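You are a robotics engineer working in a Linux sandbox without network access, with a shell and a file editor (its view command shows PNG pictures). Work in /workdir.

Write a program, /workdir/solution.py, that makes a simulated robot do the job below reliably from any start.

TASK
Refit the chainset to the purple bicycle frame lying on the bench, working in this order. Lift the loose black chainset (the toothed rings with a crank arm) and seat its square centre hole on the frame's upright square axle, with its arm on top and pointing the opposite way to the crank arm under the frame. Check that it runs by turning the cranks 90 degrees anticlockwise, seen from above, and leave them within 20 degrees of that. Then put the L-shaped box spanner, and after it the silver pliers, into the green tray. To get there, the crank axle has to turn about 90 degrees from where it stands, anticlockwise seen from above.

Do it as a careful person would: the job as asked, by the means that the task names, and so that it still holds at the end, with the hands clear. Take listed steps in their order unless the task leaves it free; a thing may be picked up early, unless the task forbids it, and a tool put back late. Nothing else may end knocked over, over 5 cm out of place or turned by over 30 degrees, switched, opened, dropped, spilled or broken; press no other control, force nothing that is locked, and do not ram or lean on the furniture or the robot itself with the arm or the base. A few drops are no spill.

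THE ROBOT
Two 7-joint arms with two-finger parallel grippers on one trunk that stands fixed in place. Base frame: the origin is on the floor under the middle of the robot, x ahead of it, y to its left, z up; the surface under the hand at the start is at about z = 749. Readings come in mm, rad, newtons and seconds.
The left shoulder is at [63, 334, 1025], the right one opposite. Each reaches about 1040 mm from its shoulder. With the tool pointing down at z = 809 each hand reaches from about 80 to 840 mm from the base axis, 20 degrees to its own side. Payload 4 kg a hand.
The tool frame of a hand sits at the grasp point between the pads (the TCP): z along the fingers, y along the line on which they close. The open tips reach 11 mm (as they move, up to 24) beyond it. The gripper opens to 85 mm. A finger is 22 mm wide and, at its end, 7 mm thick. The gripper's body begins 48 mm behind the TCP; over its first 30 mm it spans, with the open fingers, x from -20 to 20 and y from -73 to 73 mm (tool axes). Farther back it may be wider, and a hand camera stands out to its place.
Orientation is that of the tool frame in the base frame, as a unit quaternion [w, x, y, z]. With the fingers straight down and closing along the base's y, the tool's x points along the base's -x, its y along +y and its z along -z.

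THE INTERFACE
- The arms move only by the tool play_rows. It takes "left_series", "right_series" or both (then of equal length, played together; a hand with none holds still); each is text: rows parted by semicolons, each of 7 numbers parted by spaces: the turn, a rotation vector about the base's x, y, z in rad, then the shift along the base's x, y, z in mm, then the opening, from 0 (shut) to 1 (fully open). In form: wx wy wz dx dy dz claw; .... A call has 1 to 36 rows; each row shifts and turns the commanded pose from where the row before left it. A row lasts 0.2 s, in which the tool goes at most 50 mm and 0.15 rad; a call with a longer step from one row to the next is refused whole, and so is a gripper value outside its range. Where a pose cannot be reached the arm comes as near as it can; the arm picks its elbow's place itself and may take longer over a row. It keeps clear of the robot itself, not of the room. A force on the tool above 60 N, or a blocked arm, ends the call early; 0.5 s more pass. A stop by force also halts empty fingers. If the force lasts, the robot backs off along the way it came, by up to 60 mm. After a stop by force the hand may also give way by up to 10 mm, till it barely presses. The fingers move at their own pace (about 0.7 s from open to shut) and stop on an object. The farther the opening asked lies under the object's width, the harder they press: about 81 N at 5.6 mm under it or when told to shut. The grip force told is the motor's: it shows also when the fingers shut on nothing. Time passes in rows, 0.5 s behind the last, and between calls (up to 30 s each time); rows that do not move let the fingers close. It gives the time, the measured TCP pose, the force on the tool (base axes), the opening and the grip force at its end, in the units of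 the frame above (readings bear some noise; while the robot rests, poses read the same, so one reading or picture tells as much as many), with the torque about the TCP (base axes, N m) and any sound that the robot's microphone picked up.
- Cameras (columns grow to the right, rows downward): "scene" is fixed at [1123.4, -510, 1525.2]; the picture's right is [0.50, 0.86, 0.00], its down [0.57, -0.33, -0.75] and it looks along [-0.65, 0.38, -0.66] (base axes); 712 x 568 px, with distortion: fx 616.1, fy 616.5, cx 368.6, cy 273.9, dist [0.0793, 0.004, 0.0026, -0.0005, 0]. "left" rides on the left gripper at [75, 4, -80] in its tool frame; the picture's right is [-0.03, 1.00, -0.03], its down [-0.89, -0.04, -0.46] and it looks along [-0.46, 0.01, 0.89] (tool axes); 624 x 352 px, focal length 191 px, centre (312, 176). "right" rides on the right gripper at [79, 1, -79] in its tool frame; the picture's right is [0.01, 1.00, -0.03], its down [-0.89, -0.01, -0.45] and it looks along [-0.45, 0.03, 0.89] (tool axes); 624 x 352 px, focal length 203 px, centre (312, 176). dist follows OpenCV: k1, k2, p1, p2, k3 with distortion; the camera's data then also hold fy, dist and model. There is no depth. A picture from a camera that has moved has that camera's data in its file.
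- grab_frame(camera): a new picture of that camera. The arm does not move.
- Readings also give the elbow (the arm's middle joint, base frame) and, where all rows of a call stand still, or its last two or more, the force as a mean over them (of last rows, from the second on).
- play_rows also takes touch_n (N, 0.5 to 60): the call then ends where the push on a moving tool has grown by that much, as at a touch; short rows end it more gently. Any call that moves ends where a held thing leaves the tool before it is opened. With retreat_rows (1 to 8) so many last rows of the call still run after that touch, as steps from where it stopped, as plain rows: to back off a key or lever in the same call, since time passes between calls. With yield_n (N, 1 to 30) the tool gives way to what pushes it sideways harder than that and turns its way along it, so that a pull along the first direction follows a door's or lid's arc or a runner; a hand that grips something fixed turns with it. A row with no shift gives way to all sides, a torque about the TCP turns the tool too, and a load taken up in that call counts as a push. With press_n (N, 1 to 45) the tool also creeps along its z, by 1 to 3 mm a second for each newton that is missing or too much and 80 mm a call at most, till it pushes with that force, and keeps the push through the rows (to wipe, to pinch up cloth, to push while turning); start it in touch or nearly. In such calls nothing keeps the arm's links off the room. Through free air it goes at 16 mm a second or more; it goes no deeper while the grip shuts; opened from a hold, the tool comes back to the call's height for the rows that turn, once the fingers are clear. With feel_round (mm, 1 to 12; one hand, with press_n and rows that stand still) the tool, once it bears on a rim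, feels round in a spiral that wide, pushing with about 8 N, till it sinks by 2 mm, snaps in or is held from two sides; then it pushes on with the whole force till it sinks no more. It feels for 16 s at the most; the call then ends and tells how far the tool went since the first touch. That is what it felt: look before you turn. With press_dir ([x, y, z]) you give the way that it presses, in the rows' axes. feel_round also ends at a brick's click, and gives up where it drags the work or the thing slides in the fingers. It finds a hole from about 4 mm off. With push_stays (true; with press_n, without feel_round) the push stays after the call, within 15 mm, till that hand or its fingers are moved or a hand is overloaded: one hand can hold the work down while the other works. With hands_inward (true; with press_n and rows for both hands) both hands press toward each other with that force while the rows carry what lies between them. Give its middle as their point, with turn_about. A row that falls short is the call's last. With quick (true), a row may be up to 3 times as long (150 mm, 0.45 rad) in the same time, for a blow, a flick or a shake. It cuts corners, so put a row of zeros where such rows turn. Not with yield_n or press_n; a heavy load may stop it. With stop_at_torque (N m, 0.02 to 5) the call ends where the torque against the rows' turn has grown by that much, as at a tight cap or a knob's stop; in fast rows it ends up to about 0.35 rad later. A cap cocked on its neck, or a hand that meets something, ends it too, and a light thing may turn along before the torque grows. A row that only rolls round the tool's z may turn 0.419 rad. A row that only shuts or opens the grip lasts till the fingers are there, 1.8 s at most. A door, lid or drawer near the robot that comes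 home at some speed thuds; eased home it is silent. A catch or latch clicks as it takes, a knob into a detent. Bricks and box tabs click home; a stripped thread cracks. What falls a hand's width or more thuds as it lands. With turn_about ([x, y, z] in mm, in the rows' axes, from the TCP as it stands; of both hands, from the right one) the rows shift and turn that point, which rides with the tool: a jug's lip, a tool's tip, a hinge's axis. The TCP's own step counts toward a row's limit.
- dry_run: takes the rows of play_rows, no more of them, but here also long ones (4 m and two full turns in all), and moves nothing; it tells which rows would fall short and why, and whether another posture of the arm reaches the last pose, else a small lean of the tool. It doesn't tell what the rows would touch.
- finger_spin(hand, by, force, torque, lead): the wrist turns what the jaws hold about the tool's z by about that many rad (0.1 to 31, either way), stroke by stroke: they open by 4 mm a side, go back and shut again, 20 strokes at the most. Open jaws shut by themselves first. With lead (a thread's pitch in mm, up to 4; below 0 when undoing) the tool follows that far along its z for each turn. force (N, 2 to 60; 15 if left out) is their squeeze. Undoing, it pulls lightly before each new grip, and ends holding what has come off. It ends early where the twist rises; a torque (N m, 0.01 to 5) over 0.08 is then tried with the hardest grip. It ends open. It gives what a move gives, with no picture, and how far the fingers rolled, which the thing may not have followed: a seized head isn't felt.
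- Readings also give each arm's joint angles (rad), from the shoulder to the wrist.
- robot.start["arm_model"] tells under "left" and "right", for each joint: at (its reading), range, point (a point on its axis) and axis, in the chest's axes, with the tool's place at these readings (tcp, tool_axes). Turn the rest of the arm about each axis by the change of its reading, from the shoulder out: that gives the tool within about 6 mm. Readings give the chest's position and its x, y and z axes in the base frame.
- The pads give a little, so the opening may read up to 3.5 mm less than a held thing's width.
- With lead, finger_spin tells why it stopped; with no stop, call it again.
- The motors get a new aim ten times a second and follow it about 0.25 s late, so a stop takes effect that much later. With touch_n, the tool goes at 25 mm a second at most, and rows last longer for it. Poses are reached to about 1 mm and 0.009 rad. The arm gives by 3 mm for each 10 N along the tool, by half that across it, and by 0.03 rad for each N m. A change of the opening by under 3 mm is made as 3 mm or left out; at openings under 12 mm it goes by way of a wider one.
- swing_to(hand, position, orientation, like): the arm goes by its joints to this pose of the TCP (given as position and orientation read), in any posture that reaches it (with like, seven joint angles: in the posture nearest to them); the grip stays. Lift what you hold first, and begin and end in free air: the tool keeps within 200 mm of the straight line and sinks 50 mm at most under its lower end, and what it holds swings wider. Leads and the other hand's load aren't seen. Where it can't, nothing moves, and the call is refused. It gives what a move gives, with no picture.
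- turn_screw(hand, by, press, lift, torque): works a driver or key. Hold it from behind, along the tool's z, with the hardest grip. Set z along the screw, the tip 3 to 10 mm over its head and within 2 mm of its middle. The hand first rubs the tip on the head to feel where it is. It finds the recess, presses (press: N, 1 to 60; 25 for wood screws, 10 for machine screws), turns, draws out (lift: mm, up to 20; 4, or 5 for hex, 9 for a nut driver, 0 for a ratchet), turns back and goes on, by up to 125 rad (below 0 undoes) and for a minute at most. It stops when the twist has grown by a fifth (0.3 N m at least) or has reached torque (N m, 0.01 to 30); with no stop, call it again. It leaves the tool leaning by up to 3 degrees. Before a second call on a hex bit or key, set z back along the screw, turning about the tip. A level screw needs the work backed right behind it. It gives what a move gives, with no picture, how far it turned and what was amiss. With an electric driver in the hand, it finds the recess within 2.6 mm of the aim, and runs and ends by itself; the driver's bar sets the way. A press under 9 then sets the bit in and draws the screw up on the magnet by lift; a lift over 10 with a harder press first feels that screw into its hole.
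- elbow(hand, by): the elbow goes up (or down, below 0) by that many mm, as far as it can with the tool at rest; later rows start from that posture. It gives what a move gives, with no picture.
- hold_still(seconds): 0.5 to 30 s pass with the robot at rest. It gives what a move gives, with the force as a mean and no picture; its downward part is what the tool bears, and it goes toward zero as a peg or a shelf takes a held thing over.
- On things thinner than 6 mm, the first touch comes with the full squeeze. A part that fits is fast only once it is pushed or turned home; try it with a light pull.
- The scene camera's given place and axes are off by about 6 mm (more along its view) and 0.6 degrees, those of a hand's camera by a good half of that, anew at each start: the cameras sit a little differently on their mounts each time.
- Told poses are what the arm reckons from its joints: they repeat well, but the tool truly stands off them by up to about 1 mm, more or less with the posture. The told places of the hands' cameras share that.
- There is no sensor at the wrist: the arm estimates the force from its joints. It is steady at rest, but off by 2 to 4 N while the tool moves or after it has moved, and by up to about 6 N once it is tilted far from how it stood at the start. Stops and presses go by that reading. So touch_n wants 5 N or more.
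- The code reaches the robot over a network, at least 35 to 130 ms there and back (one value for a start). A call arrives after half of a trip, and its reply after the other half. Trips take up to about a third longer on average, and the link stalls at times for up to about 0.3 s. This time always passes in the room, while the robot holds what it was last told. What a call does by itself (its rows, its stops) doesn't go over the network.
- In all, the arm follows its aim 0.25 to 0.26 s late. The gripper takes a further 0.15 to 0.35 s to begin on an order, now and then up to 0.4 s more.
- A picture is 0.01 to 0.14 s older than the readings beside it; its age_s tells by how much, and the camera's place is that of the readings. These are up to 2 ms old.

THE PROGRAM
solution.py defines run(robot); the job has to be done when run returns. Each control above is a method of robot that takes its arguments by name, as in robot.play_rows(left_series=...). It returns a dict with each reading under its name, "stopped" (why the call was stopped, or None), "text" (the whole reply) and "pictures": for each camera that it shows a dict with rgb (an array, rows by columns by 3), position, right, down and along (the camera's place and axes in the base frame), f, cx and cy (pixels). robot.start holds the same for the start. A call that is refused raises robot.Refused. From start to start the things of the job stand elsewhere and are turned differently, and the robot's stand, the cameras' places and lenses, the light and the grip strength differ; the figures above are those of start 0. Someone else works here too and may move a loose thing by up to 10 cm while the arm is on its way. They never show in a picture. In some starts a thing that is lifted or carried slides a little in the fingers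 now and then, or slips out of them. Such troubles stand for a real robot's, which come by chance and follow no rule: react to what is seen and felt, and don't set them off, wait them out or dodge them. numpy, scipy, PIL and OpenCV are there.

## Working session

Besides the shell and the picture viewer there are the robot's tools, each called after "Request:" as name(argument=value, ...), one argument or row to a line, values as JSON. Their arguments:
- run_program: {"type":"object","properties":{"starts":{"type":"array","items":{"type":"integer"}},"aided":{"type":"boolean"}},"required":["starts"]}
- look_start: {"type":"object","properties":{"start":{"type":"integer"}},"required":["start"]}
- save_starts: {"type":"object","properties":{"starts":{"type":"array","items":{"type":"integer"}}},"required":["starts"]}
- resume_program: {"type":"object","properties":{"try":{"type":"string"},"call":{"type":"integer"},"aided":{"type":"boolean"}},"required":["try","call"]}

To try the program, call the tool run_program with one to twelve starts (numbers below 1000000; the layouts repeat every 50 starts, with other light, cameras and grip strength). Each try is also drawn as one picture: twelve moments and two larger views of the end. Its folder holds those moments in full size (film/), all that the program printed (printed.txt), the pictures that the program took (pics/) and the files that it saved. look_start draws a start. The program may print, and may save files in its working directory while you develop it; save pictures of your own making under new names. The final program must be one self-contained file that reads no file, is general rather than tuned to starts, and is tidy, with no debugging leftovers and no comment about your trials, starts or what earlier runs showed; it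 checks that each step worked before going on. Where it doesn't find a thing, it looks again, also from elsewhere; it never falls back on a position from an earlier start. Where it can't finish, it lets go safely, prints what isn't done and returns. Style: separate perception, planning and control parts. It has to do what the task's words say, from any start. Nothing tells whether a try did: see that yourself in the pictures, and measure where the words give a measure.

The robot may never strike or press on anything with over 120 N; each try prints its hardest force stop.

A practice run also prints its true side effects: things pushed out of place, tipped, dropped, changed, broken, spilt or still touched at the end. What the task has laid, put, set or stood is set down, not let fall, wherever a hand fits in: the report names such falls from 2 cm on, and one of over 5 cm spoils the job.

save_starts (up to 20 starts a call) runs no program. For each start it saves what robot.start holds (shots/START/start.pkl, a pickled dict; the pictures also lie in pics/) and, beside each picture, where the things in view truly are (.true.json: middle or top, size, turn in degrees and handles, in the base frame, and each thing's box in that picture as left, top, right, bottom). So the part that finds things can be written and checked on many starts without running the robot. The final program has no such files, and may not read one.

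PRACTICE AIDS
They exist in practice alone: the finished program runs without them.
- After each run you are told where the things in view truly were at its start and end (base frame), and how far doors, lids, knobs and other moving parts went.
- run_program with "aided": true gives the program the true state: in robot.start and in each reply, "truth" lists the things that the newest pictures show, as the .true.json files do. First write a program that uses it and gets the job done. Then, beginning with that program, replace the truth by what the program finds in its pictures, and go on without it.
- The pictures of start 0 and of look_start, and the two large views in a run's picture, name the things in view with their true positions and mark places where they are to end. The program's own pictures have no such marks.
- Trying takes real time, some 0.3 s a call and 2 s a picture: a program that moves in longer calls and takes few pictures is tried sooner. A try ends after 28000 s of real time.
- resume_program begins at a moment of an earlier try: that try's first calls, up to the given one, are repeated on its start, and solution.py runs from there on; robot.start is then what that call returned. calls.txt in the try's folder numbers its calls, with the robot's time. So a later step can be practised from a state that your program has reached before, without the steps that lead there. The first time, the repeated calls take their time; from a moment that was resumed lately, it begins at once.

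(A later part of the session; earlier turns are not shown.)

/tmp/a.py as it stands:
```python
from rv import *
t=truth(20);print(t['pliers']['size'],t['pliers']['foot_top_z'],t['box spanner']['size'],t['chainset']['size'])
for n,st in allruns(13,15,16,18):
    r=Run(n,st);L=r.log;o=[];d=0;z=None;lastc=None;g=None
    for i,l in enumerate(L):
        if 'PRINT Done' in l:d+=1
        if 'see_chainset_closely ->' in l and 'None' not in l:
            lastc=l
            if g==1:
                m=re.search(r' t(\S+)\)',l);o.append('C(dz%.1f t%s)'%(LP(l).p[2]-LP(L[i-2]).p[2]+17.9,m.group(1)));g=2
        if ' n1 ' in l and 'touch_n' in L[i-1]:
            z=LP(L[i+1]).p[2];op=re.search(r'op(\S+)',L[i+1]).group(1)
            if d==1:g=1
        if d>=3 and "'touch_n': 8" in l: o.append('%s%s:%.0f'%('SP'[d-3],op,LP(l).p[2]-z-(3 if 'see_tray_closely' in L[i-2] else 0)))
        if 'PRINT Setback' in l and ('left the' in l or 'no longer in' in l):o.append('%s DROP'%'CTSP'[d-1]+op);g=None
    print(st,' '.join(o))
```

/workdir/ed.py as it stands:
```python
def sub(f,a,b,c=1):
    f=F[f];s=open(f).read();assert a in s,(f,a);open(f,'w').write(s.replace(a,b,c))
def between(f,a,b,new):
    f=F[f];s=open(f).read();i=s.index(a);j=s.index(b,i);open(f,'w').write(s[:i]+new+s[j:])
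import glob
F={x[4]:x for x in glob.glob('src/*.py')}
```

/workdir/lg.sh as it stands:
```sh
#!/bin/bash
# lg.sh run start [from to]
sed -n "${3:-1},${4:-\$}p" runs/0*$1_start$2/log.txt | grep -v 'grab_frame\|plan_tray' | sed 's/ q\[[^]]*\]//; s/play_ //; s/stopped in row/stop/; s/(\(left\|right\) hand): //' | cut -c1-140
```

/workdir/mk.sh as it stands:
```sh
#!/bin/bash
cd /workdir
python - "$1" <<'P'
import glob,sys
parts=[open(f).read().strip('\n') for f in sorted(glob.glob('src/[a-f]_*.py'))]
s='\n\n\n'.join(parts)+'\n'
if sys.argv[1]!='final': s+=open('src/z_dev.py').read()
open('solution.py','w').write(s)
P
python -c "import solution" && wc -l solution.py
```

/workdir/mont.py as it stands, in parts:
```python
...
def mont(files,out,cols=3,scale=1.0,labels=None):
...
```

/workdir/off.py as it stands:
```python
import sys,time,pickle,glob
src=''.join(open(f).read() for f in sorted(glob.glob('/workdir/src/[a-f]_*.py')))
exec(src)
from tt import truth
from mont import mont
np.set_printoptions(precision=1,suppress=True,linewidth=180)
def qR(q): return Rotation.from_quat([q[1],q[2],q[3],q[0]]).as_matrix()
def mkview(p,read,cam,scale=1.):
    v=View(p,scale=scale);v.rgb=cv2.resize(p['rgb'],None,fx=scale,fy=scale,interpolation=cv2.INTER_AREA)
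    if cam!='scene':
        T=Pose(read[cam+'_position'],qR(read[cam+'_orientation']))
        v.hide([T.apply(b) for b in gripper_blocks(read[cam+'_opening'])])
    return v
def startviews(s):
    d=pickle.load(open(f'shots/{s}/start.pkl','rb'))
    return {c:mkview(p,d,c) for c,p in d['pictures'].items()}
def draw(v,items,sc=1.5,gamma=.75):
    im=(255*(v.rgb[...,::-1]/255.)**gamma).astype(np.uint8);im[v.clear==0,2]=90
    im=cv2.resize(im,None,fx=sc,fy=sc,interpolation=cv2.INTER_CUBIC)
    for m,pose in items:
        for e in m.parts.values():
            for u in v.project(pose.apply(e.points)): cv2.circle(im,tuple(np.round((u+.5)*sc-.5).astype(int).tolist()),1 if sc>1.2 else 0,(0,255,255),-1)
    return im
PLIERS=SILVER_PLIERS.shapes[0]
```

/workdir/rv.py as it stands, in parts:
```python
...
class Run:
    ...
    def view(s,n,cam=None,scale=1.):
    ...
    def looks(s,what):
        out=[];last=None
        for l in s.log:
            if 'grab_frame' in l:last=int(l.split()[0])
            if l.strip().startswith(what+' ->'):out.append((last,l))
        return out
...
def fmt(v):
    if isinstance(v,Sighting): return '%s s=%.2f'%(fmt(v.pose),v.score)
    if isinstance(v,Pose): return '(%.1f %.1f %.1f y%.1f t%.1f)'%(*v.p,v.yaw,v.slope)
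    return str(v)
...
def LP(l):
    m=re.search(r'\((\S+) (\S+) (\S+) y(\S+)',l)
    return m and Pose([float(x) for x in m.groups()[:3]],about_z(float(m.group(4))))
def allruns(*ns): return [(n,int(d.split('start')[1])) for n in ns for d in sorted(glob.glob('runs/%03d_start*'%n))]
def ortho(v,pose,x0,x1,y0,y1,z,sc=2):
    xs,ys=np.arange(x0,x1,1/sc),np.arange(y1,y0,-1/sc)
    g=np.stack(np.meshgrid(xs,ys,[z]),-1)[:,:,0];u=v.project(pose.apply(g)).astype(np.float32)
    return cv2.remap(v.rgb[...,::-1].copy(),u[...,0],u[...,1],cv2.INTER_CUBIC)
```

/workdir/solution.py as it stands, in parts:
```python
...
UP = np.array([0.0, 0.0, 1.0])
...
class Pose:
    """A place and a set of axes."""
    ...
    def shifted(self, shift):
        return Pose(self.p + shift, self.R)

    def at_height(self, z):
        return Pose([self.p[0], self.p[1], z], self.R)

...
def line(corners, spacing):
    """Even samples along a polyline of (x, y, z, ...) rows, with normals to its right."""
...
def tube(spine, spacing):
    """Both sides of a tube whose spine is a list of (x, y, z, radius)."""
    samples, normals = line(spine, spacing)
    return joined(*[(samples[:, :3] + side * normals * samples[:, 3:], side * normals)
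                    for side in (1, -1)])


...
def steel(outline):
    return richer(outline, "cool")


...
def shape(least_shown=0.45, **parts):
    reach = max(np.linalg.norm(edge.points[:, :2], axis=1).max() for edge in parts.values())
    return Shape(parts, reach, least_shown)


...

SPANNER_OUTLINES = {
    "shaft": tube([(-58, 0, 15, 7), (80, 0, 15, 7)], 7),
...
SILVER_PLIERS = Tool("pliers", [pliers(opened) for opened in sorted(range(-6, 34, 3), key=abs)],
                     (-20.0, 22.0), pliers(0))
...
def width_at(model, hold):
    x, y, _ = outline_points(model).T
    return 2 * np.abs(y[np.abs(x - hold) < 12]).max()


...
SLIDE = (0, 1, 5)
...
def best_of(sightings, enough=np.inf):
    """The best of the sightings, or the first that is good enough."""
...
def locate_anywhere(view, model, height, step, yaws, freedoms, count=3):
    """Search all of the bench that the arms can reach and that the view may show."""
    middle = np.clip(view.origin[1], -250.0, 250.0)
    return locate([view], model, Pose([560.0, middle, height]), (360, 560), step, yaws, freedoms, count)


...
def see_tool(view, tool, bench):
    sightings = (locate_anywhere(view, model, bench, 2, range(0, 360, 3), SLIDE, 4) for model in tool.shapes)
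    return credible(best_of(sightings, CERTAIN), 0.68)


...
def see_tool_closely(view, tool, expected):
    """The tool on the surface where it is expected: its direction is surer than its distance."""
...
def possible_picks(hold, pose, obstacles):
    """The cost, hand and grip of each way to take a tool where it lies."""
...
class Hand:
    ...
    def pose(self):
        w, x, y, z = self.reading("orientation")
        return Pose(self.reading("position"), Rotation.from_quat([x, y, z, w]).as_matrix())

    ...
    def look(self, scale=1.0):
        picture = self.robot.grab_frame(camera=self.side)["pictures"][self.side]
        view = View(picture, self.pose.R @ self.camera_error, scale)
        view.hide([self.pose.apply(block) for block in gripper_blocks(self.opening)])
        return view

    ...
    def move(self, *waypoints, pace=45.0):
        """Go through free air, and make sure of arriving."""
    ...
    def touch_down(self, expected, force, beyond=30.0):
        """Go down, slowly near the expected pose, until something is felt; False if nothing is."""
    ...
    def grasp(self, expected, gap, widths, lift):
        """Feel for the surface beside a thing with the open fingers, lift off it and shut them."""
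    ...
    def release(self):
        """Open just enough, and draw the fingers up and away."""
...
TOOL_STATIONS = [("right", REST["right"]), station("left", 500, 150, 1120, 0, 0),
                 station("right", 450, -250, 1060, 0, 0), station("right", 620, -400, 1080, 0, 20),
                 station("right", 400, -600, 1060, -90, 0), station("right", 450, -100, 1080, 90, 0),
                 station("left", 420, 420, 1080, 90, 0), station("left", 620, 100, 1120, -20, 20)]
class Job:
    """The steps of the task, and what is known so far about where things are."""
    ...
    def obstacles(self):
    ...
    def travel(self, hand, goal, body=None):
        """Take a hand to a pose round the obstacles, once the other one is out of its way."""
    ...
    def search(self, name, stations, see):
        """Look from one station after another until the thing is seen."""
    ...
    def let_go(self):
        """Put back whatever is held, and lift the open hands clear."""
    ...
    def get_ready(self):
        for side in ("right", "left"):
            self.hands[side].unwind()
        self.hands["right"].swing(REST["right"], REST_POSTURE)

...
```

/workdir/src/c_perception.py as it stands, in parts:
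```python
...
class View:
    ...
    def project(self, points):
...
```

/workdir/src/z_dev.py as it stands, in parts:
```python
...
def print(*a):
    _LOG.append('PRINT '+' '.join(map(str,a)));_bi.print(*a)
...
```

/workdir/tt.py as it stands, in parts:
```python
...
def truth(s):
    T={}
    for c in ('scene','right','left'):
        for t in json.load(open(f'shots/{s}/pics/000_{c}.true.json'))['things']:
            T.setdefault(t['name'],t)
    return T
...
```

```bash
cd /workdir && python3 /tmp/a.py | tail -31
```

```text
13 C(dz-0.1 t0.2) S19.2:1 P16.9:2
14 C(dz1.5 t0.3) S19.1:1 P16.8:1
15 C(dz2.5 t0.3) S19.2:1 P20.8:0 P DROP16.8 P16.8:1
6 C(dz2.2 t0.6) S19.2:1 P18.0:-0 P16.8:20
7 C DROP35.6 C(dz-1.2 t5.7) S19.2:1 P16.8:0
8 C(dz1.5 t0.7) S19.2:1 P DROP16.8 P16.8:-1 P16.8:0
9 C(dz-0.6 t3.4) S19.1:1 P16.9:1
16 C(dz1.8 t0.3) S19.2:0 P16.6:0 P20.0:2
17 C(dz1.7 t0.4) S19.2:1 P22.8:0 P20.0:1
18 C(dz1.9 t0.2) S19.2:1 P16.6:1
19 C(dz-3.8 t4.2) C DROP35.5 C(dz0.4 t0.6) S19.1:2 P DROP20.3 P DROP16.8 P16.4:1
20 C(dz-0.8 t1.0) S19.2:1 P DROP16.8
21 C(dz1.4 t0.7) S19.2:1 P16.3:-0 P20.0:1
22 C(dz1.3 t0.3) S19.1:1 P17.6:13
23 C(dz-0.6 t0.4) C DROP36.3 C(dz-1.0 t0.3) S19.2:2 P DROP16.7 P16.7:0
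24 C(dz1.9 t0.4) S19.1:1 P16.8:0 P16.8:1
25 C(dz1.9 t0.7) S19.2:0 P18.3:0 P16.7:0
61 C(dz1.2 t0.2) S19.6:1 P16.8:1
65 C(dz0.5 t0.5) S19.2:1 P22.3:0 P16.7:1
26 C(dz-2.7 t2.5) S19.1:2 P DROP16.8 P16.8:1
27 C(dz2.0 t0.2) S19.2:2 P16.9:0 P16.9:1
28 C(dz1.0 t0.2) S19.2:1 P16.8:1
30 C(dz1.7 t0.3) S19.0:1 P16.7:0 P17.3:1
31 C(dz0.7 t0.8) S19.5:1 P8.7:1 P16.7:1
32 C(dz1.4 t1.2) S19.1:1 P16.8:-0 P16.8:1
33 C(dz1.0 t0.6) S19.6:1 P DROP16.8 P DROP17.2 P17.2:4
34 C(dz-2.3 t3.5) S19.3:1 P20.3:0 P16.7:4
35 C DROP36.0
36 C(dz1.4 t0.4) S19.2:1 P16.8:0 P17.2:1
38 C(dz0.6 t0.4) S19.2:1 P16.7:1
39 C(dz0.5 t0.8) S19.1:-0 S19.1:1 P16.8:-0 P16.8:1
```

```bash
cd /workdir && cat > /tmp/a.py <<'E'
from rv import *
r=Run(18,35)
ims=[]
n,l=r.looks('see_chainset_closely')[0];v=r.view(n);P=LP(l)
ims.append(draw(v,[],1.25,.5))
o=ortho(v,P,-110,200,-88,88,-9,2.5);ims.append((255*(o/255.)**.5).astype(np.uint8))
r=Run(18,27);n,l=r.looks('see_chainset')[0];v=r.view(n);u=v.project(LP(l).p).astype(int)
im=draw(v,[],4,.5);ims.append(im[max(0,u[1]*4-200):u[1]*4+240,u[0]*4-380:u[0]*4+380])
n,l=r.looks('see_tray')[0];v=r.view(n);u=v.project(LP(r.looks('see_axle')[0][1]).p).astype(int);print(u)
r=Run(18,35);n,l=r.looks('see_chainset')[1];v=r.view(n);ims.append(draw(v,[],1.25,.5))
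mont(ims,'v/a.png',2,1)
E
python3 /tmp/a.py
```

```text
[682 -56]
```

View /workdir/v/a.png

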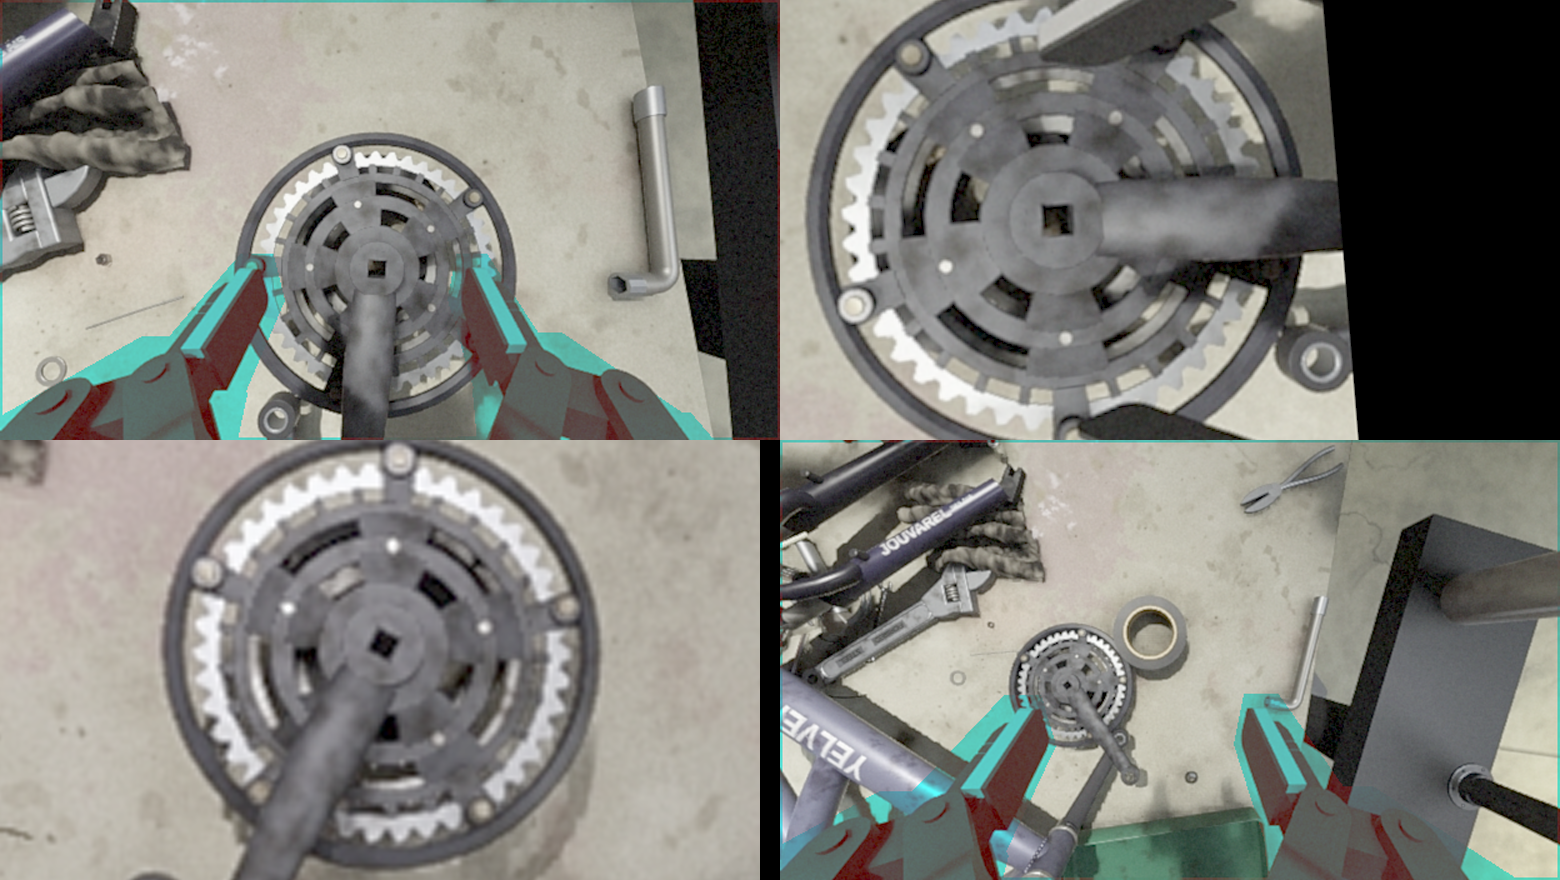

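```bash
cd /workdir && ./mk.sh && cat >> solution.py <<'E'
def _run(robot):
    job=Job(robot);job.get_ready()
    job.bench=[t for t in robot.start['truth'] if t['name']=='tool tray'][0]['foot_top_z'][0]
    hand=job.hands['right'];home=None;out=[]
    for k in range(16):
        hold,lift=[(22,1.5),(-20,3.5),(3,1.5),(-20,1.5)][k%4]
        try:
            s=job.search('p',TOOL_STATIONS[:1],lambda v:see_tool(v,SILVER_PLIERS,job.bench)) if k==0 or s is None else s
            _,_,grip=[p for p in possible_picks(hold,s.pose,job.obstacles()) if p[1]=='right'][0]
            home=home or s.pose
            job.travel(hand,s.pose.shifted(60*UP)@grip)
            s=see_tool_closely(hand.look(scale=.5),SILVER_PLIERS,s.pose)
            if not s: continue
            hand.move(s.pose.shifted(25*UP)@grip)
            hand.grasp(s.pose@grip,width_at(s.shape,hold)+27,(6,60),lift)
            a=hand.pose;op=hand.opening;b=Pose((home@grip).p,a.R).at_height(a.p[2])
            hand.move(a.shifted(50*UP),b.shifted([0,60,50]),b.shifted([0,-40,50]),b.shifted([0,60,50]),b.shifted(50*UP),b.shifted(30*UP),pace=20)
            hand.touch_down(b,8);out.append((hold,lift,op,hand.opening,round(float(hand.pose.p[2]-a.p[2]),1)))
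            hand.release()
        except Setback as e:
            out.append((hold,lift,'DROP' if 'left the' in str(e) else str(e)[:30]));job.let_go();s=None
    for h in range(4): print(out[h::4])
E
```

```text
1497 solution.py
```

Request:
run_program(
  starts=[2,20,19,26],
  aided=true,
)

```text
start 2: the program ran to its end; ended at 222 s after 94 calls; force stops 0; side effects: none; picture: runs/019_start2/film.png
truly, at the start (base frame, mm): crank axle middle [733.0, -5.0, 825.0], turned to 4.4 degrees (shut 0.0, open 360.0); box spanner middle [368.0, -252.0, 770.0], turned -100.0 degrees; tool tray middle [486.0, 380.0, 778.0], turned -103.0 degrees; pliers middle [458.0, -446.0, 763.0], turned -4.0 degrees; chainset middle [645.0, -234.0, 831.0], turned -79.0 degrees; duct tape middle [651.0, -310.0, 782.0], turned -84.0 degrees; pliers handle middle [455.0, -438.0, 763.0], turned to -0.0 degrees (shut -6.0, open 32.0); crank bolt middle [541.0, -27.0, 769.0], turned -98.0 degrees
truly, at the end (base frame, mm): crank axle middle [733.0, -5.0, 825.0], turned to 4.4 degrees (shut 0.0, open 360.0); box spanner middle [368.0, -252.0, 770.0], turned -100.0 degrees; tool tray middle [486.0, 380.0, 778.0], turned -103.0 degrees; pliers middle [452.0, -410.0, 775.0], turned 99.0 degrees; derailleur cage middle [578.0, 547.0, 883.0], turned to -0.0 degrees (shut 0.0, open 70.0); pedal middle [431.0, -665.0, 769.0], turned 50.0 degrees; pedal platform middle [473.0, -700.0, 769.0], turned to 0.0 degrees (shut 0.0, open 360.0); pliers handle middle [451.0, -403.0, 774.0], turned to -6.0 degrees (shut -6.0, open 32.0); spare pedal middle [345.0, -626.0, 769.0], turned -49.0 degrees; grease brush middle [553.0, -727.0, 764.0], turned -70.0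 degrees; spare pedal platform middle [303.0, -663.0, 769.0], turned to 0.0 degrees (shut 0.0, open 360.0)
truly, parts that move: crank axle turns from 0 (shut) to 360 (open) degrees: 4.4 at the start, 4.4 to 4.4 on the way, 4.4 at the end; pliers handle turns from -6 (shut) to 32 (open) degrees: -0 at the start, -6 to -0 on the way, -6 at the end; pedal platform turns from 0 (shut) to 360 (open) degrees: 0 at the start, 0 to 0 on the way, 0 at the end; spare pedal platform turns from 0 (shut) to 360 (open) degrees: 0 at the start, 0 to 0 on the way, 0 at the end; derailleur cage turns from 0 (shut) to 70 (open) degrees: -0 at the start, -0 to -0 on the way, -0 at the end
[(22, 1.5, 'DROP'), (22, 1.5, 'the p is nowhere to be seen'), (22, 1.5, 'the p is nowhere to be seen'), (22, 1.5, 'the p is nowhere to be seen')]
[(-20, 3.5, 17.2, 17.2, 0.0), (-20, 3.5, 'the p is nowhere to be seen'), (-20, 3.5, 'the p is nowhere to be seen'), (-20, 3.5, 'the p is nowhere to be seen')]
[(3, 1.5, 32.0, 32.0, 0.3), (3, 1.5, 'the p is nowhere to be seen'), (3, 1.5, 'the p is nowhere to be seen'), (3, 1.5, 'the p is nowhere to be seen')]
[(-20, 1.5, 'DROP'), (-20, 1.5, 'the p is nowhere to be seen'), (-20, 1.5, 'the p is nowhere to be seen'), (-20, 1.5, 'the p is nowhere to be seen')]

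start 20: the program ran to its end; ended at 420 s after 218 calls; force stops 0; side effects: none; picture: runs/019_start20/film.png
truly, at the start (base frame, mm): crank axle middle [708.0, 17.0, 825.0], turned to 4.4 degrees (shut 0.0, open 360.0); box spanner middle [360.0, -251.0, 770.0], turned -96.0 degrees; tool tray middle [569.0, 226.0, 777.0], turned -9.0 degrees; pliers middle [469.0, -542.0, 762.0], turned 0.0 degrees; crank bolt middle [513.0, -30.0, 769.0], turned -94.0 degrees; swing arm middle [722.0, 299.0, 860.0], turned to -0.0 degrees (shut 0.0, open 4.0); chainset middle [654.0, -189.0, 831.0], turned -100.0 degrees
truly, at the end (base frame, mm): crank axle middle [708.0, 17.0, 825.0], turned to 4.4 degrees (shut 0.0, open 360.0); box spanner middle [360.0, -251.0, 770.0], turned -96.0 degrees; tool tray middle [569.0, 226.0, 777.0], turned -9.0 degrees; pliers middle [474.0, -537.0, 762.0], turned 25.0 degrees; pliers handle middle [469.0, -530.0, 762.0], turned to -6.0 degrees (shut -6.0, open 32.0); spare pedal middle [421.0, -660.0, 768.0], turned -46.0 degrees; pedal middle [498.0, -696.0, 768.0], turned 2.0 degrees; spare pedal platform middle [381.0, -699.0, 768.0], turned to 0.0 degrees (shut 0.0, open 360.0); pedal platform middle [500.0, -752.0, 768.0], turned to 0.0 degrees (shut 0.0, open 360.0); grease brush middle [600.0, -730.0, 763.0], turned -55.0 degrees; derailleur cage middle [518.0, 558.0, 883.0], turned to -0.0 degrees (shut 0.0, open 70.0); duct tape middle [638.0, -251.0, 781.0], turned -103.0 degrees; chainset middle [654.0, -189.0, 831.0], turned -100.0 degrees; short socket middle [888.0, -531.0, 773.0], turned 49.0 degrees; grease tub lid middle [871.0, -645.0, 766.0], turned -142.0 degrees; swing arm middle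 [722.0, 299.0, 860.0], turned to -0.0 degrees (shut 0.0, open 4.0)
truly, parts that move: crank axle turns from 0 (shut) to 360 (open) degrees: 4.4 at the start, 4.4 to 4.4 on the way, 4.4 at the end; swing arm turns from 0 (shut) to 4 (open) degrees: -0 at the start, -0 to -0 on the way, -0 at the end; pliers handle turns from -6 (shut) to 32 (open) degrees: -0 at the start, -6 to -0 on the way, -6 at the end; spare pedal platform turns from 0 (shut) to 360 (open) degrees: 0 at the start, 0 to 0 on the way, 0 at the end; pedal platform turns from 0 (shut) to 360 (open) degrees: 0 at the start, 0 to 0 on the way, 0 at the end; derailleur cage turns from 0 (shut) to 70 (open) degrees: -0 at the start, -0 to -0 on the way, -0 at the end; spanner jaw slides from 0 (shut) to 43 (open) mm: 9.7 at the start, 9.7 to 9.7 on the way, 9.7 at the end
[(22, 1.5, 33.2, 33.2, 0.1), (22, 1.5, 33.2, 33.2, 0.2), (22, 1.5, 33.2, 33.2, -0.2), (22, 1.5, 33.2, 33.2, 0.2)]
[(-20, 3.5, 16.8, 16.8, 0.0), (-20, 3.5, 'DROP'), (-20, 3.5, 16.8, 16.8, 0.1), (-20, 3.5, 16.8, 16.8, 0.1)]
[(3, 1.5, 32.0, 32.0, 0.0), (3, 1.5, 'the fingers shut to 0 mm, whic'), (3, 1.5, 'DROP'), (3, 1.5, 31.5, 31.5, 0.3)]
[(-20, 1.5, 'DROP'), (-20, 1.5, 'DROP'), (-20, 1.5, 'DROP'), (-20, 1.5, 16.8, 16.8, 0.0)]

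start 19: the program ran to its end; ended at 415 s after 207 calls; force stops 0; side effects: none; picture: runs/019_start19/film.png
truly, at the start (base frame, mm): crank axle middle [687.0, 174.0, 812.0], turned to 4.4 degrees (shut 0.0, open 360.0); box spanner middle [369.0, -139.0, 757.0], turned -90.0 degrees; tool tray middle [566.0, 378.0, 765.0], turned -17.0 degrees; pliers middle [424.0, -338.0, 750.0], turned 143.0 degrees; crank bolt middle [491.0, 108.0, 756.0], turned -87.0 degrees; chainset middle [637.0, -48.0, 818.0], turned -74.0 degrees; pliers handle middle [422.0, -347.0, 750.0], turned to -0.0 degrees (shut -6.0, open 32.0); swing arm middle [674.0, 456.0, 848.0], turned to -0.0 degrees (shut 0.0, open 4.0)
truly, at the end (base frame, mm): crank axle middle [687.0, 174.0, 812.0], turned to 4.4 degrees (shut 0.0, open 360.0); box spanner middle [369.0, -139.0, 757.0], turned -90.0 degrees; tool tray middle [566.0, 378.0, 765.0], turned -17.0 degrees; pliers middle [425.0, -340.0, 750.0], turned -32.0 degrees; pliers handle middle [420.0, -345.0, 749.0], turned to -6.0 degrees (shut -6.0, open 32.0); spare pedal middle [478.0, -569.0, 756.0], turned -39.0 degrees; pedal middle [570.0, -535.0, 756.0], turned -6.0 degrees; spare pedal platform middle [444.0, -612.0, 756.0], turned to 0.0 degrees (shut 0.0, open 360.0); pedal platform middle [565.0, -590.0, 756.0], turned to 0.0 degrees (shut 0.0, open 360.0); derailleur cage middle [447.0, 695.0, 871.0], turned to -0.0 degrees (shut 0.0, open 70.0); chainset middle [637.0, -48.0, 818.0], turned -74.0 degrees; duct tape middle [662.0, -101.0, 769.0], turned -71.0 degrees; swing arm middle [674.0, 456.0, 848.0], turned to -0.0 degrees (shut 0.0, open 4.0); bearing cone middle [770.0, -497.0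, 751.0], turned 140.0 degrees; grease brush middle [687.0, -630.0, 751.0], turned -102.0 degrees
truly, parts that move: crank axle turns from 0 (shut) to 360 (open) degrees: 4.4 at the start, 4.4 to 4.4 on the way, 4.4 at the end; pliers handle turns from -6 (shut) to 32 (open) degrees: -0 at the start, -6 to -0 on the way, -6 at the end; swing arm turns from 0 (shut) to 4 (open) degrees: -0 at the start, -0 to -0 on the way, -0 at the end; pedal platform turns from 0 (shut) to 360 (open) degrees: 0 at the start, 0 to 0 on the way, 0 at the end; spare pedal platform turns from 0 (shut) to 360 (open) degrees: 0 at the start, 0 to 0 on the way, 0 at the end; derailleur cage turns from 0 (shut) to 70 (open) degrees: -0 at the start, -0 to -0 on the way, -0 at the end
[(22, 1.5, 33.1, 33.1, 0.1), (22, 1.5, 33.1, 33.1, 0.2), (22, 1.5, 33.1, 33.1, 0.1), (22, 1.5, 33.1, 33.1, 0.2)]
[(-20, 3.5, 'DROP'), (-20, 3.5, 19.5, 19.5, 0.0), (-20, 3.5, 19.5, 19.5, 0.3), (-20, 3.5, 19.1, 19.1, 0.0)]
[(3, 1.5, 'DROP'), (3, 1.5, 32.0, 32.0, 0.1), (3, 1.5, 32.0, 32.0, 0.1), (3, 1.5, 32.0, 32.0, 0.2)]
[(-20, 1.5, 'DROP'), (-20, 1.5, 19.5, 16.8, 0.4), (-20, 1.5, 17.6, 17.2, 0.0), (-20, 1.5, 19.5, 16.8, 0.4)]

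start 26: the program ran to its end; ended at 411 s after 208 calls; force stops 0; side effects: none; picture: runs/019_start26/film.png
truly, at the start (base frame, mm): crank axle middle [724.0, 17.0, 820.0], turned to 4.5 degrees (shut 0.0, open 360.0); box spanner middle [365.0, -237.0, 765.0], turned -99.0 degrees; tool tray middle [620.0, 221.0, 773.0], turned -45.0 degrees; pliers middle [451.0, -516.0, 758.0], turned 102.0 degrees; crank bolt middle [540.0, -21.0, 764.0], turned -95.0 degrees; chainset middle [656.0, -175.0, 826.0], turned -97.0 degrees
truly, at the end (base frame, mm): crank axle middle [724.0, 17.0, 820.0], turned to 4.5 degrees (shut 0.0, open 360.0); box spanner middle [365.0, -237.0, 765.0], turned -99.0 degrees; tool tray middle [620.0, 221.0, 773.0], turned -45.0 degrees; pliers middle [450.0, -519.0, 758.0], turned 84.0 degrees; pliers handle middle [442.0, -519.0, 758.0], turned to -6.0 degrees (shut -6.0, open 32.0); pedal middle [447.0, -659.0, 764.0], turned -5.0 degrees; spare pedal middle [331.0, -680.0, 764.0], turned -44.0 degrees; pedal platform middle [442.0, -714.0, 764.0], turned to 0.0 degrees (shut 0.0, open 360.0); spare pedal platform middle [293.0, -720.0, 764.0], turned to 0.0 degrees (shut 0.0, open 360.0); derailleur cage middle [557.0, 565.0, 879.0], turned to -0.0 degrees (shut 0.0, open 70.0); grease brush middle [634.0, -737.0, 759.0], turned -72.0 degrees; duct tape middle [655.0, -246.0, 777.0], turned -99.0 degrees; chainset middle [656.0, -175.0, 826.0], turned -97.0 degrees; short socket middle [843.0, -524.0, 761.0], turned 162.0 degrees; parts tray middle [386.0, -928.0, 767.0], turned -94.0 degrees
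truly, parts that move: crank axle turns from 0 (shut) to 360 (open) degrees: 4.5 at the start, 4.5 to 4.5 on the way, 4.5 at the end; pliers handle turns from -6 (shut) to 32 (open) degrees: -0 at the start, -6 to -0 on the way, -6 at the end; pedal platform turns from 0 (shut) to 360 (open) degrees: 0 at the start, 0 to 0 on the way, 0 at the end; derailleur cage turns from 0 (shut) to 70 (open) degrees: -0 at the start, -0 to -0 on the way, -0 at the end; spare pedal platform turns from 0 (shut) to 360 (open) degrees: 0 at the start, 0 to 0 on the way, 0 at the end
[(22, 1.5, 33.3, 33.3, 0.3), (22, 1.5, 33.3, 33.3, -0.1), (22, 1.5, 33.3, 33.3, 0.2), (22, 1.5, 33.3, 33.3, 0.1)]
[(-20, 3.5, 'DROP'), (-20, 3.5, 'DROP'), (-20, 3.5, 16.8, 16.8, -0.1), (-20, 3.5, 16.5, 16.5, 0.0)]
[(3, 1.5, 32.0, 32.0, 0.1), (3, 1.5, 32.0, 32.0, 0.1), (3, 1.5, 'DROP'), (3, 1.5, 31.7, 31.7, 0.2)]
[(-20, 1.5, 16.8, 16.8, 3.4), (-20, 1.5, 16.5, 16.8, 1.8), (-20, 1.5, 16.8, 16.8, -0.1), (-20, 1.5, 16.5, 16.5, 0.3)]
```

```bash
cd /workdir && cat > /tmp/a.py <<'E'
from rv import *
r=Run(19,2)
n,l=r.looks('see_tool')[-1];v=r.view(n);print(n,[x for x in r.log if 'rejected' in x][-1])
o=ortho(v,Pose([452,-410,757]),-130,130,-130,130,20,3)
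c=v.channels['cool'];v.rgb=np.dstack([np.clip(128+60*(c-np.median(c)),0,255).astype(np.uint8)]*3)
mont([o,ortho(v,Pose([452,-410,757]),-130,130,-130,130,20,3)],'v/a.png',2,1)
E
python3 /tmp/a.py; ./lg.sh 19 2 | grep -B3 -A8 "held thing" | cut -c1-110 | tail -24
```

```text
92     rejected (354.8 264.6 758.0 y-81.7 t0.0) s=0.57
```

View /workdir/v/a.png

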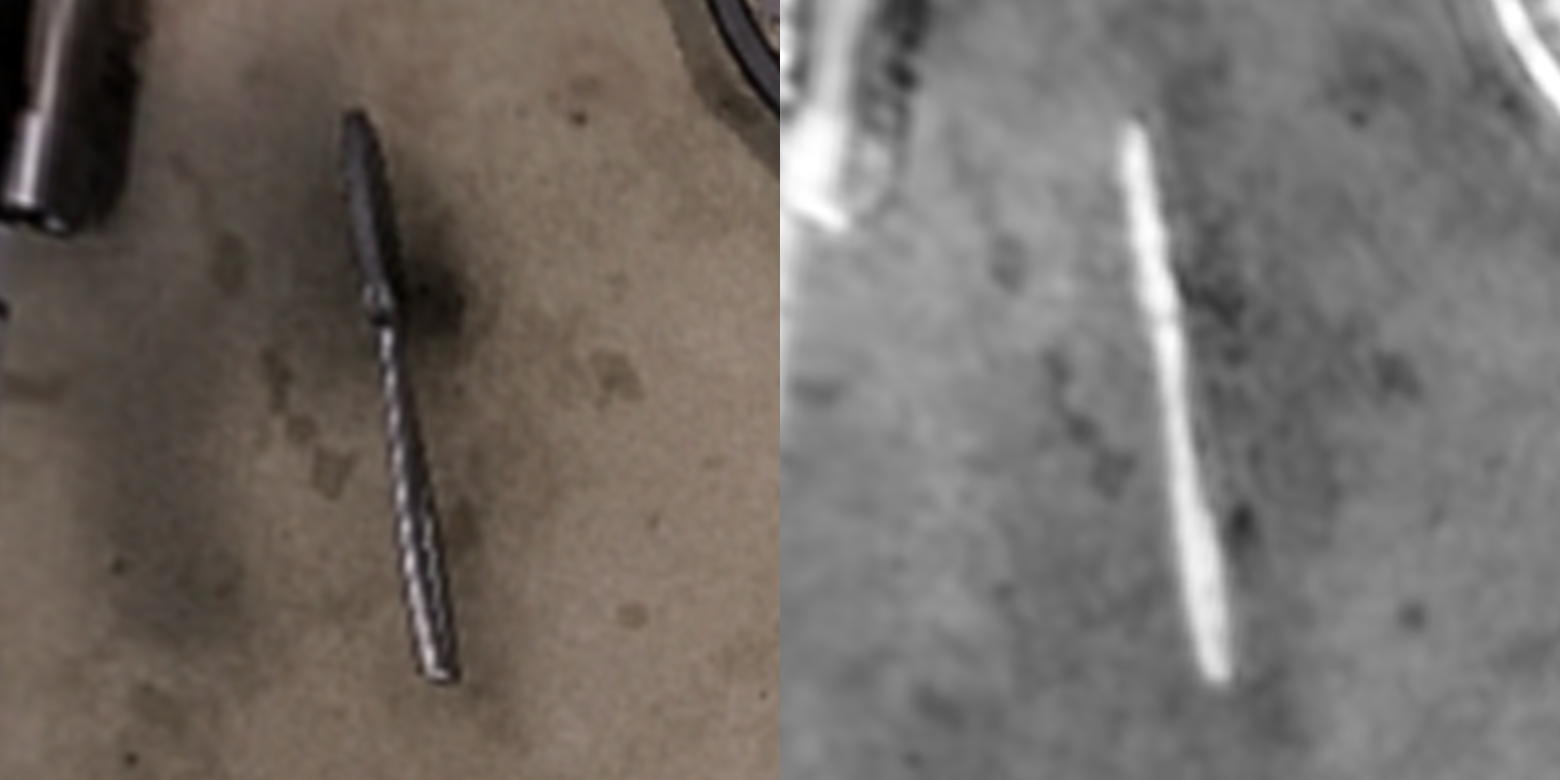

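```bash
cd /workdir && sed -i 's/\[(22,1.5),(-20,3.5),(3,1.5),(-20,1.5)\]/[(32,1.8),(24,1.8),(24,3.5),(24,1.8)]/' solution.py && cat > /tmp/e.py <<'E'
from ed import *
sub('b','''SPANNER_OUTLINES = {''','''def pliers_on_edge(slant):
    """The pliers standing on edge, seen from so far aside that they look `slant` times as wide."""
    spine = [(x, 0, 18, 5 + slant * half) for x, half in ((-126, 12), (-92, 14), (-25, 2), (28, 12), (60, 2))]
    return shape(sides=steel(tube(spine, 6)), tip=steel(line([(62, -3, 18), (62, 3, 18)], 2)),
                 butt=steel(line([(-128, 4, 18), (-128, -4, 18)], 2)))


SPANNER_OUTLINES = {''')
E
python3 /tmp/e.py; cat > /tmp/a.py <<'E'
from rv import *
from multiprocessing import Pool
E=[pliers_on_edge(k) for k in (0.1,0.4,0.7)]
def f(a):
    n,st,c,l=a;r=Run(n,st);v=r.view(c);z=truth(st%50)['tool tray']['foot_top_z'][0]
    return a,[locate_anywhere(v,m,z,2,range(0,360,3),SLIDE,4) for m in E]
J=[(19,2,*Run(19,2).looks('see_tool')[-1])]+[(n,st,*x) for n,st in allruns(15,16,18) for x in Run(n,st).looks('see_tool')[:11]]
print(len(J))
for a,S in Pool(8).map(f,J):
    b=best_of(S);p=LP(a[3])
    if a[0]==19 or b.score>.62: print(a[:3],'near' if p and np.linalg.norm((p.p-b.pose.p)[:2])<90 else '',a[3][-12:-5],fmt(b.pose),['%.2f'%s.score for s in S])
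E
python3 /tmp/a.py
```

```text
98
(19, 2, 92)  > None  (458.5 -447.1 758.0 y-81.2 t0.0) ['0.88', '0.70', '0.69']
(15, 11, 81)  s=0.80  (409.2 266.9 747.0 y7.2 t0.0) ['0.31', '0.36', '0.64']
(15, 12, 55) near s=0.71  (319.0 -290.3 748.0 y-101.9 t0.0) ['0.72', '0.68', '0.57']
(15, 12, 60) near s=0.86  (428.7 -232.6 748.0 y62.8 t0.0) ['0.72', '0.69', '0.46']
(15, 14, 55) near s=0.86  (372.6 -193.7 751.0 y83.5 t0.0) ['0.67', '0.67', '0.60']
(15, 15, 53) near s=0.81  (316.2 -185.2 746.0 y85.3 t0.0) ['0.71', '0.74', '0.52']
(15, 15, 71)  s=0.94  (288.7 -357.1 746.0 y-81.6 t0.0) ['0.34', '0.36', '0.72']
(15, 15, 102)  s=0.94  (288.6 -355.8 746.0 y-81.8 t0.0) ['0.40', '0.69', '0.71']
(15, 6, 53) near s=0.77  (348.0 -215.3 759.0 y-94.3 t0.0) ['0.70', '0.54', '0.67']
(15, 6, 71) near s=0.95  (539.7 -354.3 759.0 y17.4 t0.0) ['0.53', '0.68', '0.41']
(15, 7, 79) near s=0.84  (371.9 -166.0 757.0 y85.2 t0.0) ['0.72', '0.72', '0.72']
(15, 7, 97)  s=0.95  (219.9 -15.2 757.0 y-86.9 t0.0) ['0.44', '0.36', '0.72']
(15, 8, 53) near s=0.75  (330.0 -213.2 742.0 y-86.7 t0.0) ['0.61', '0.64', '0.63']
(15, 8, 118) near s=0.94  (531.8 1.1 742.0 y100.7 t0.0) ['0.62', '0.51', '0.61']
(15, 9, 56)  > None  (318.5 -536.5 747.0 y140.6 t0.0) ['0.70', '0.28', '0.55']
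(15, 9, 58)  s=0.80  (614.9 277.4 747.0 y-69.8 t0.0) ['0.67', '0.55', '0.57']
(15, 9, 76)  s=0.95  (420.0 207.5 747.0 y150.9 t0.0) ['0.65', '0.74', '0.73']
(16, 16, 58) near s=0.88  (324.9 -169.0 756.0 y82.8 t0.0) ['0.60', '0.61', '0.63']
(16, 16, 78)  s=0.95  (290.4 -339.3 756.0 y-87.5 t0.0) ['0.47', '0.36', '0.64']
(16, 17, 53)  s=0.75  (371.8 -387.8 751.0 y-83.4 t0.0) ['0.57', '0.66', '0.70']
(16, 17, 60)  s=0.86  (365.9 -317.9 751.0 y93.9 t0.0) ['0.67', '0.68', '0.71']
(16, 17, 78)  > None  (371.5 -387.3 751.0 y-84.0 t0.0) ['0.39', '0.70', '0.72']
(16, 17, 80)  > None  (492.4 256.3 751.0 y-152.1 t0.0) ['0.71', '0.76', '0.64']
(16, 18, 75)  s=0.87  (334.2 -306.5 746.0 y89.3 t0.0) ['0.37', '0.31', '0.67']
(16, 19, 88) near s=0.91  (410.0 -368.7 745.0 y-123.9 t0.0) ['0.36', '0.74', '0.44']
(16, 19, 106) near s=0.92  (521.9 -73.9 745.0 y50.2 t0.0) ['0.42', '0.46', '0.66']
(16, 19, 122) near s=0.91  (472.0 -11.9 745.0 y71.5 t0.0) ['0.38', '0.67', '0.75']
(16, 20, 92)  s=0.94  (221.4 -29.9 757.0 y-89.8 t0.0) ['0.74', '0.67', '0.39']
(16, 20, 118)  > None  (891.3 -447.5 757.0 y-141.6 t0.0) ['0.52', '0.62', '0.70']
(16, 20, 120)  > None  (451.5 -296.2 757.0 y-90.3 t0.0) ['0.62', '0.71', '0.67']
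(16, 21, 55)  s=0.84  (526.4 -396.4 741.0 y167.6 t0.0) ['0.65', '0.61', '0.63']
(16, 21, 73)  s=0.95  (326.2 -296.8 741.0 y86.1 t0.0) ['0.64', '0.64', '0.66']
(16, 21, 105) near s=0.94  (418.4 -122.4 741.0 y77.8 t0.0) ['0.75', '0.66', '0.73']
(16, 22, 53) near s=0.80  (389.1 -233.2 745.0 y-90.2 t0.0) ['0.61', '0.64', '0.62']
(16, 22, 71)  s=0.95  (464.2 143.3 745.0 y174.5 t0.0) ['0.52', '0.64', '0.64']
(16, 23, 79)  s=0.86  (389.3 -466.0 741.0 y-9.6 t0.0) ['0.69', '0.58', '0.59']
(16, 23, 97) near s=0.90  (324.0 -454.7 741.0 y170.0 t0.0) ['0.63', '0.40', '0.56']
(16, 23, 112)  s=0.91  (375.4 -793.8 741.0 y126.3 t0.0) ['0.48', '0.69', '0.60']
(16, 24, 57) near s=0.86  (358.7 -271.9 752.0 y-99.7 t0.0) ['0.69', '0.70', '0.67']
(16, 24, 75) near s=0.94  (407.5 -544.8 752.0 y-68.4 t0.0) ['0.67', '0.50', '0.66']
(16, 25, 54)  s=0.74  (625.3 -377.1 741.0 y127.5 t0.0) ['0.71', '0.59', '0.57']
(16, 25, 72) near s=0.91  (625.5 -377.2 741.0 y127.5 t0.0) ['0.72', '0.70', '0.69']
(18, 26, 55) near s=0.84  (352.4 -214.4 753.0 y80.1 t0.0) ['0.61', '0.67', '0.66']
(18, 27, 58) near s=0.85  (354.7 -170.0 742.0 y85.5 t0.0) ['0.66', '0.70', '0.52']
(18, 27, 76)  s=0.95  (285.9 -230.0 742.0 y-50.3 t0.0) ['0.34', '0.69', '0.68']
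(18, 28, 57) near s=0.88  (322.7 -285.4 749.0 y-98.8 t0.0) ['0.78', '0.65', '0.63']
(18, 30, 56) near s=0.71  (313.2 -233.7 752.0 y-86.3 t0.0) ['0.63', '0.73', '0.64']
(18, 31, 56) near s=0.78  (332.2 -256.9 744.0 y78.0 t0.0) ['0.70', '0.67', '0.38']
(18, 32, 56) near s=0.86  (387.8 -222.7 754.0 y87.4 t0.0) ['0.66', '0.66', '0.63']
(18, 33, 55)  s=0.69  (227.3 -4.6 756.0 y-89.5 t0.0) ['0.75', '0.83', '0.78']
(18, 33, 89)  s=0.88  (225.1 -25.2 756.0 y88.6 t0.0) ['0.53', '0.73', '0.78']
(18, 33, 120)  s=0.91  (228.5 122.2 756.0 y-89.8 t0.0) ['0.53', '0.71', '0.52']
(18, 34, 56) near s=0.86  (328.4 -173.1 741.0 y88.0 t0.0) ['0.69', '0.65', '0.59']
(18, 36, 55) near s=0.88  (375.6 -174.1 756.0 y79.6 t0.0) ['0.75', '0.73', '0.56']
(18, 38, 55) near s=0.83  (298.1 -192.9 753.0 y81.8 t0.0) ['0.75', '0.75', '0.67']
(18, 39, 58)  s=0.76  (277.4 285.1 748.0 y-7.1 t0.0) ['0.68', '0.62', '0.74']
(18, 39, 65) near s=0.90  (354.7 -312.8 748.0 y77.9 t0.0) ['0.72', '0.73', '0.63']
(18, 39, 100)  s=0.95  (292.0 -359.0 748.0 y-91.7 t0.0) ['0.40', '0.62', '0.70']
```

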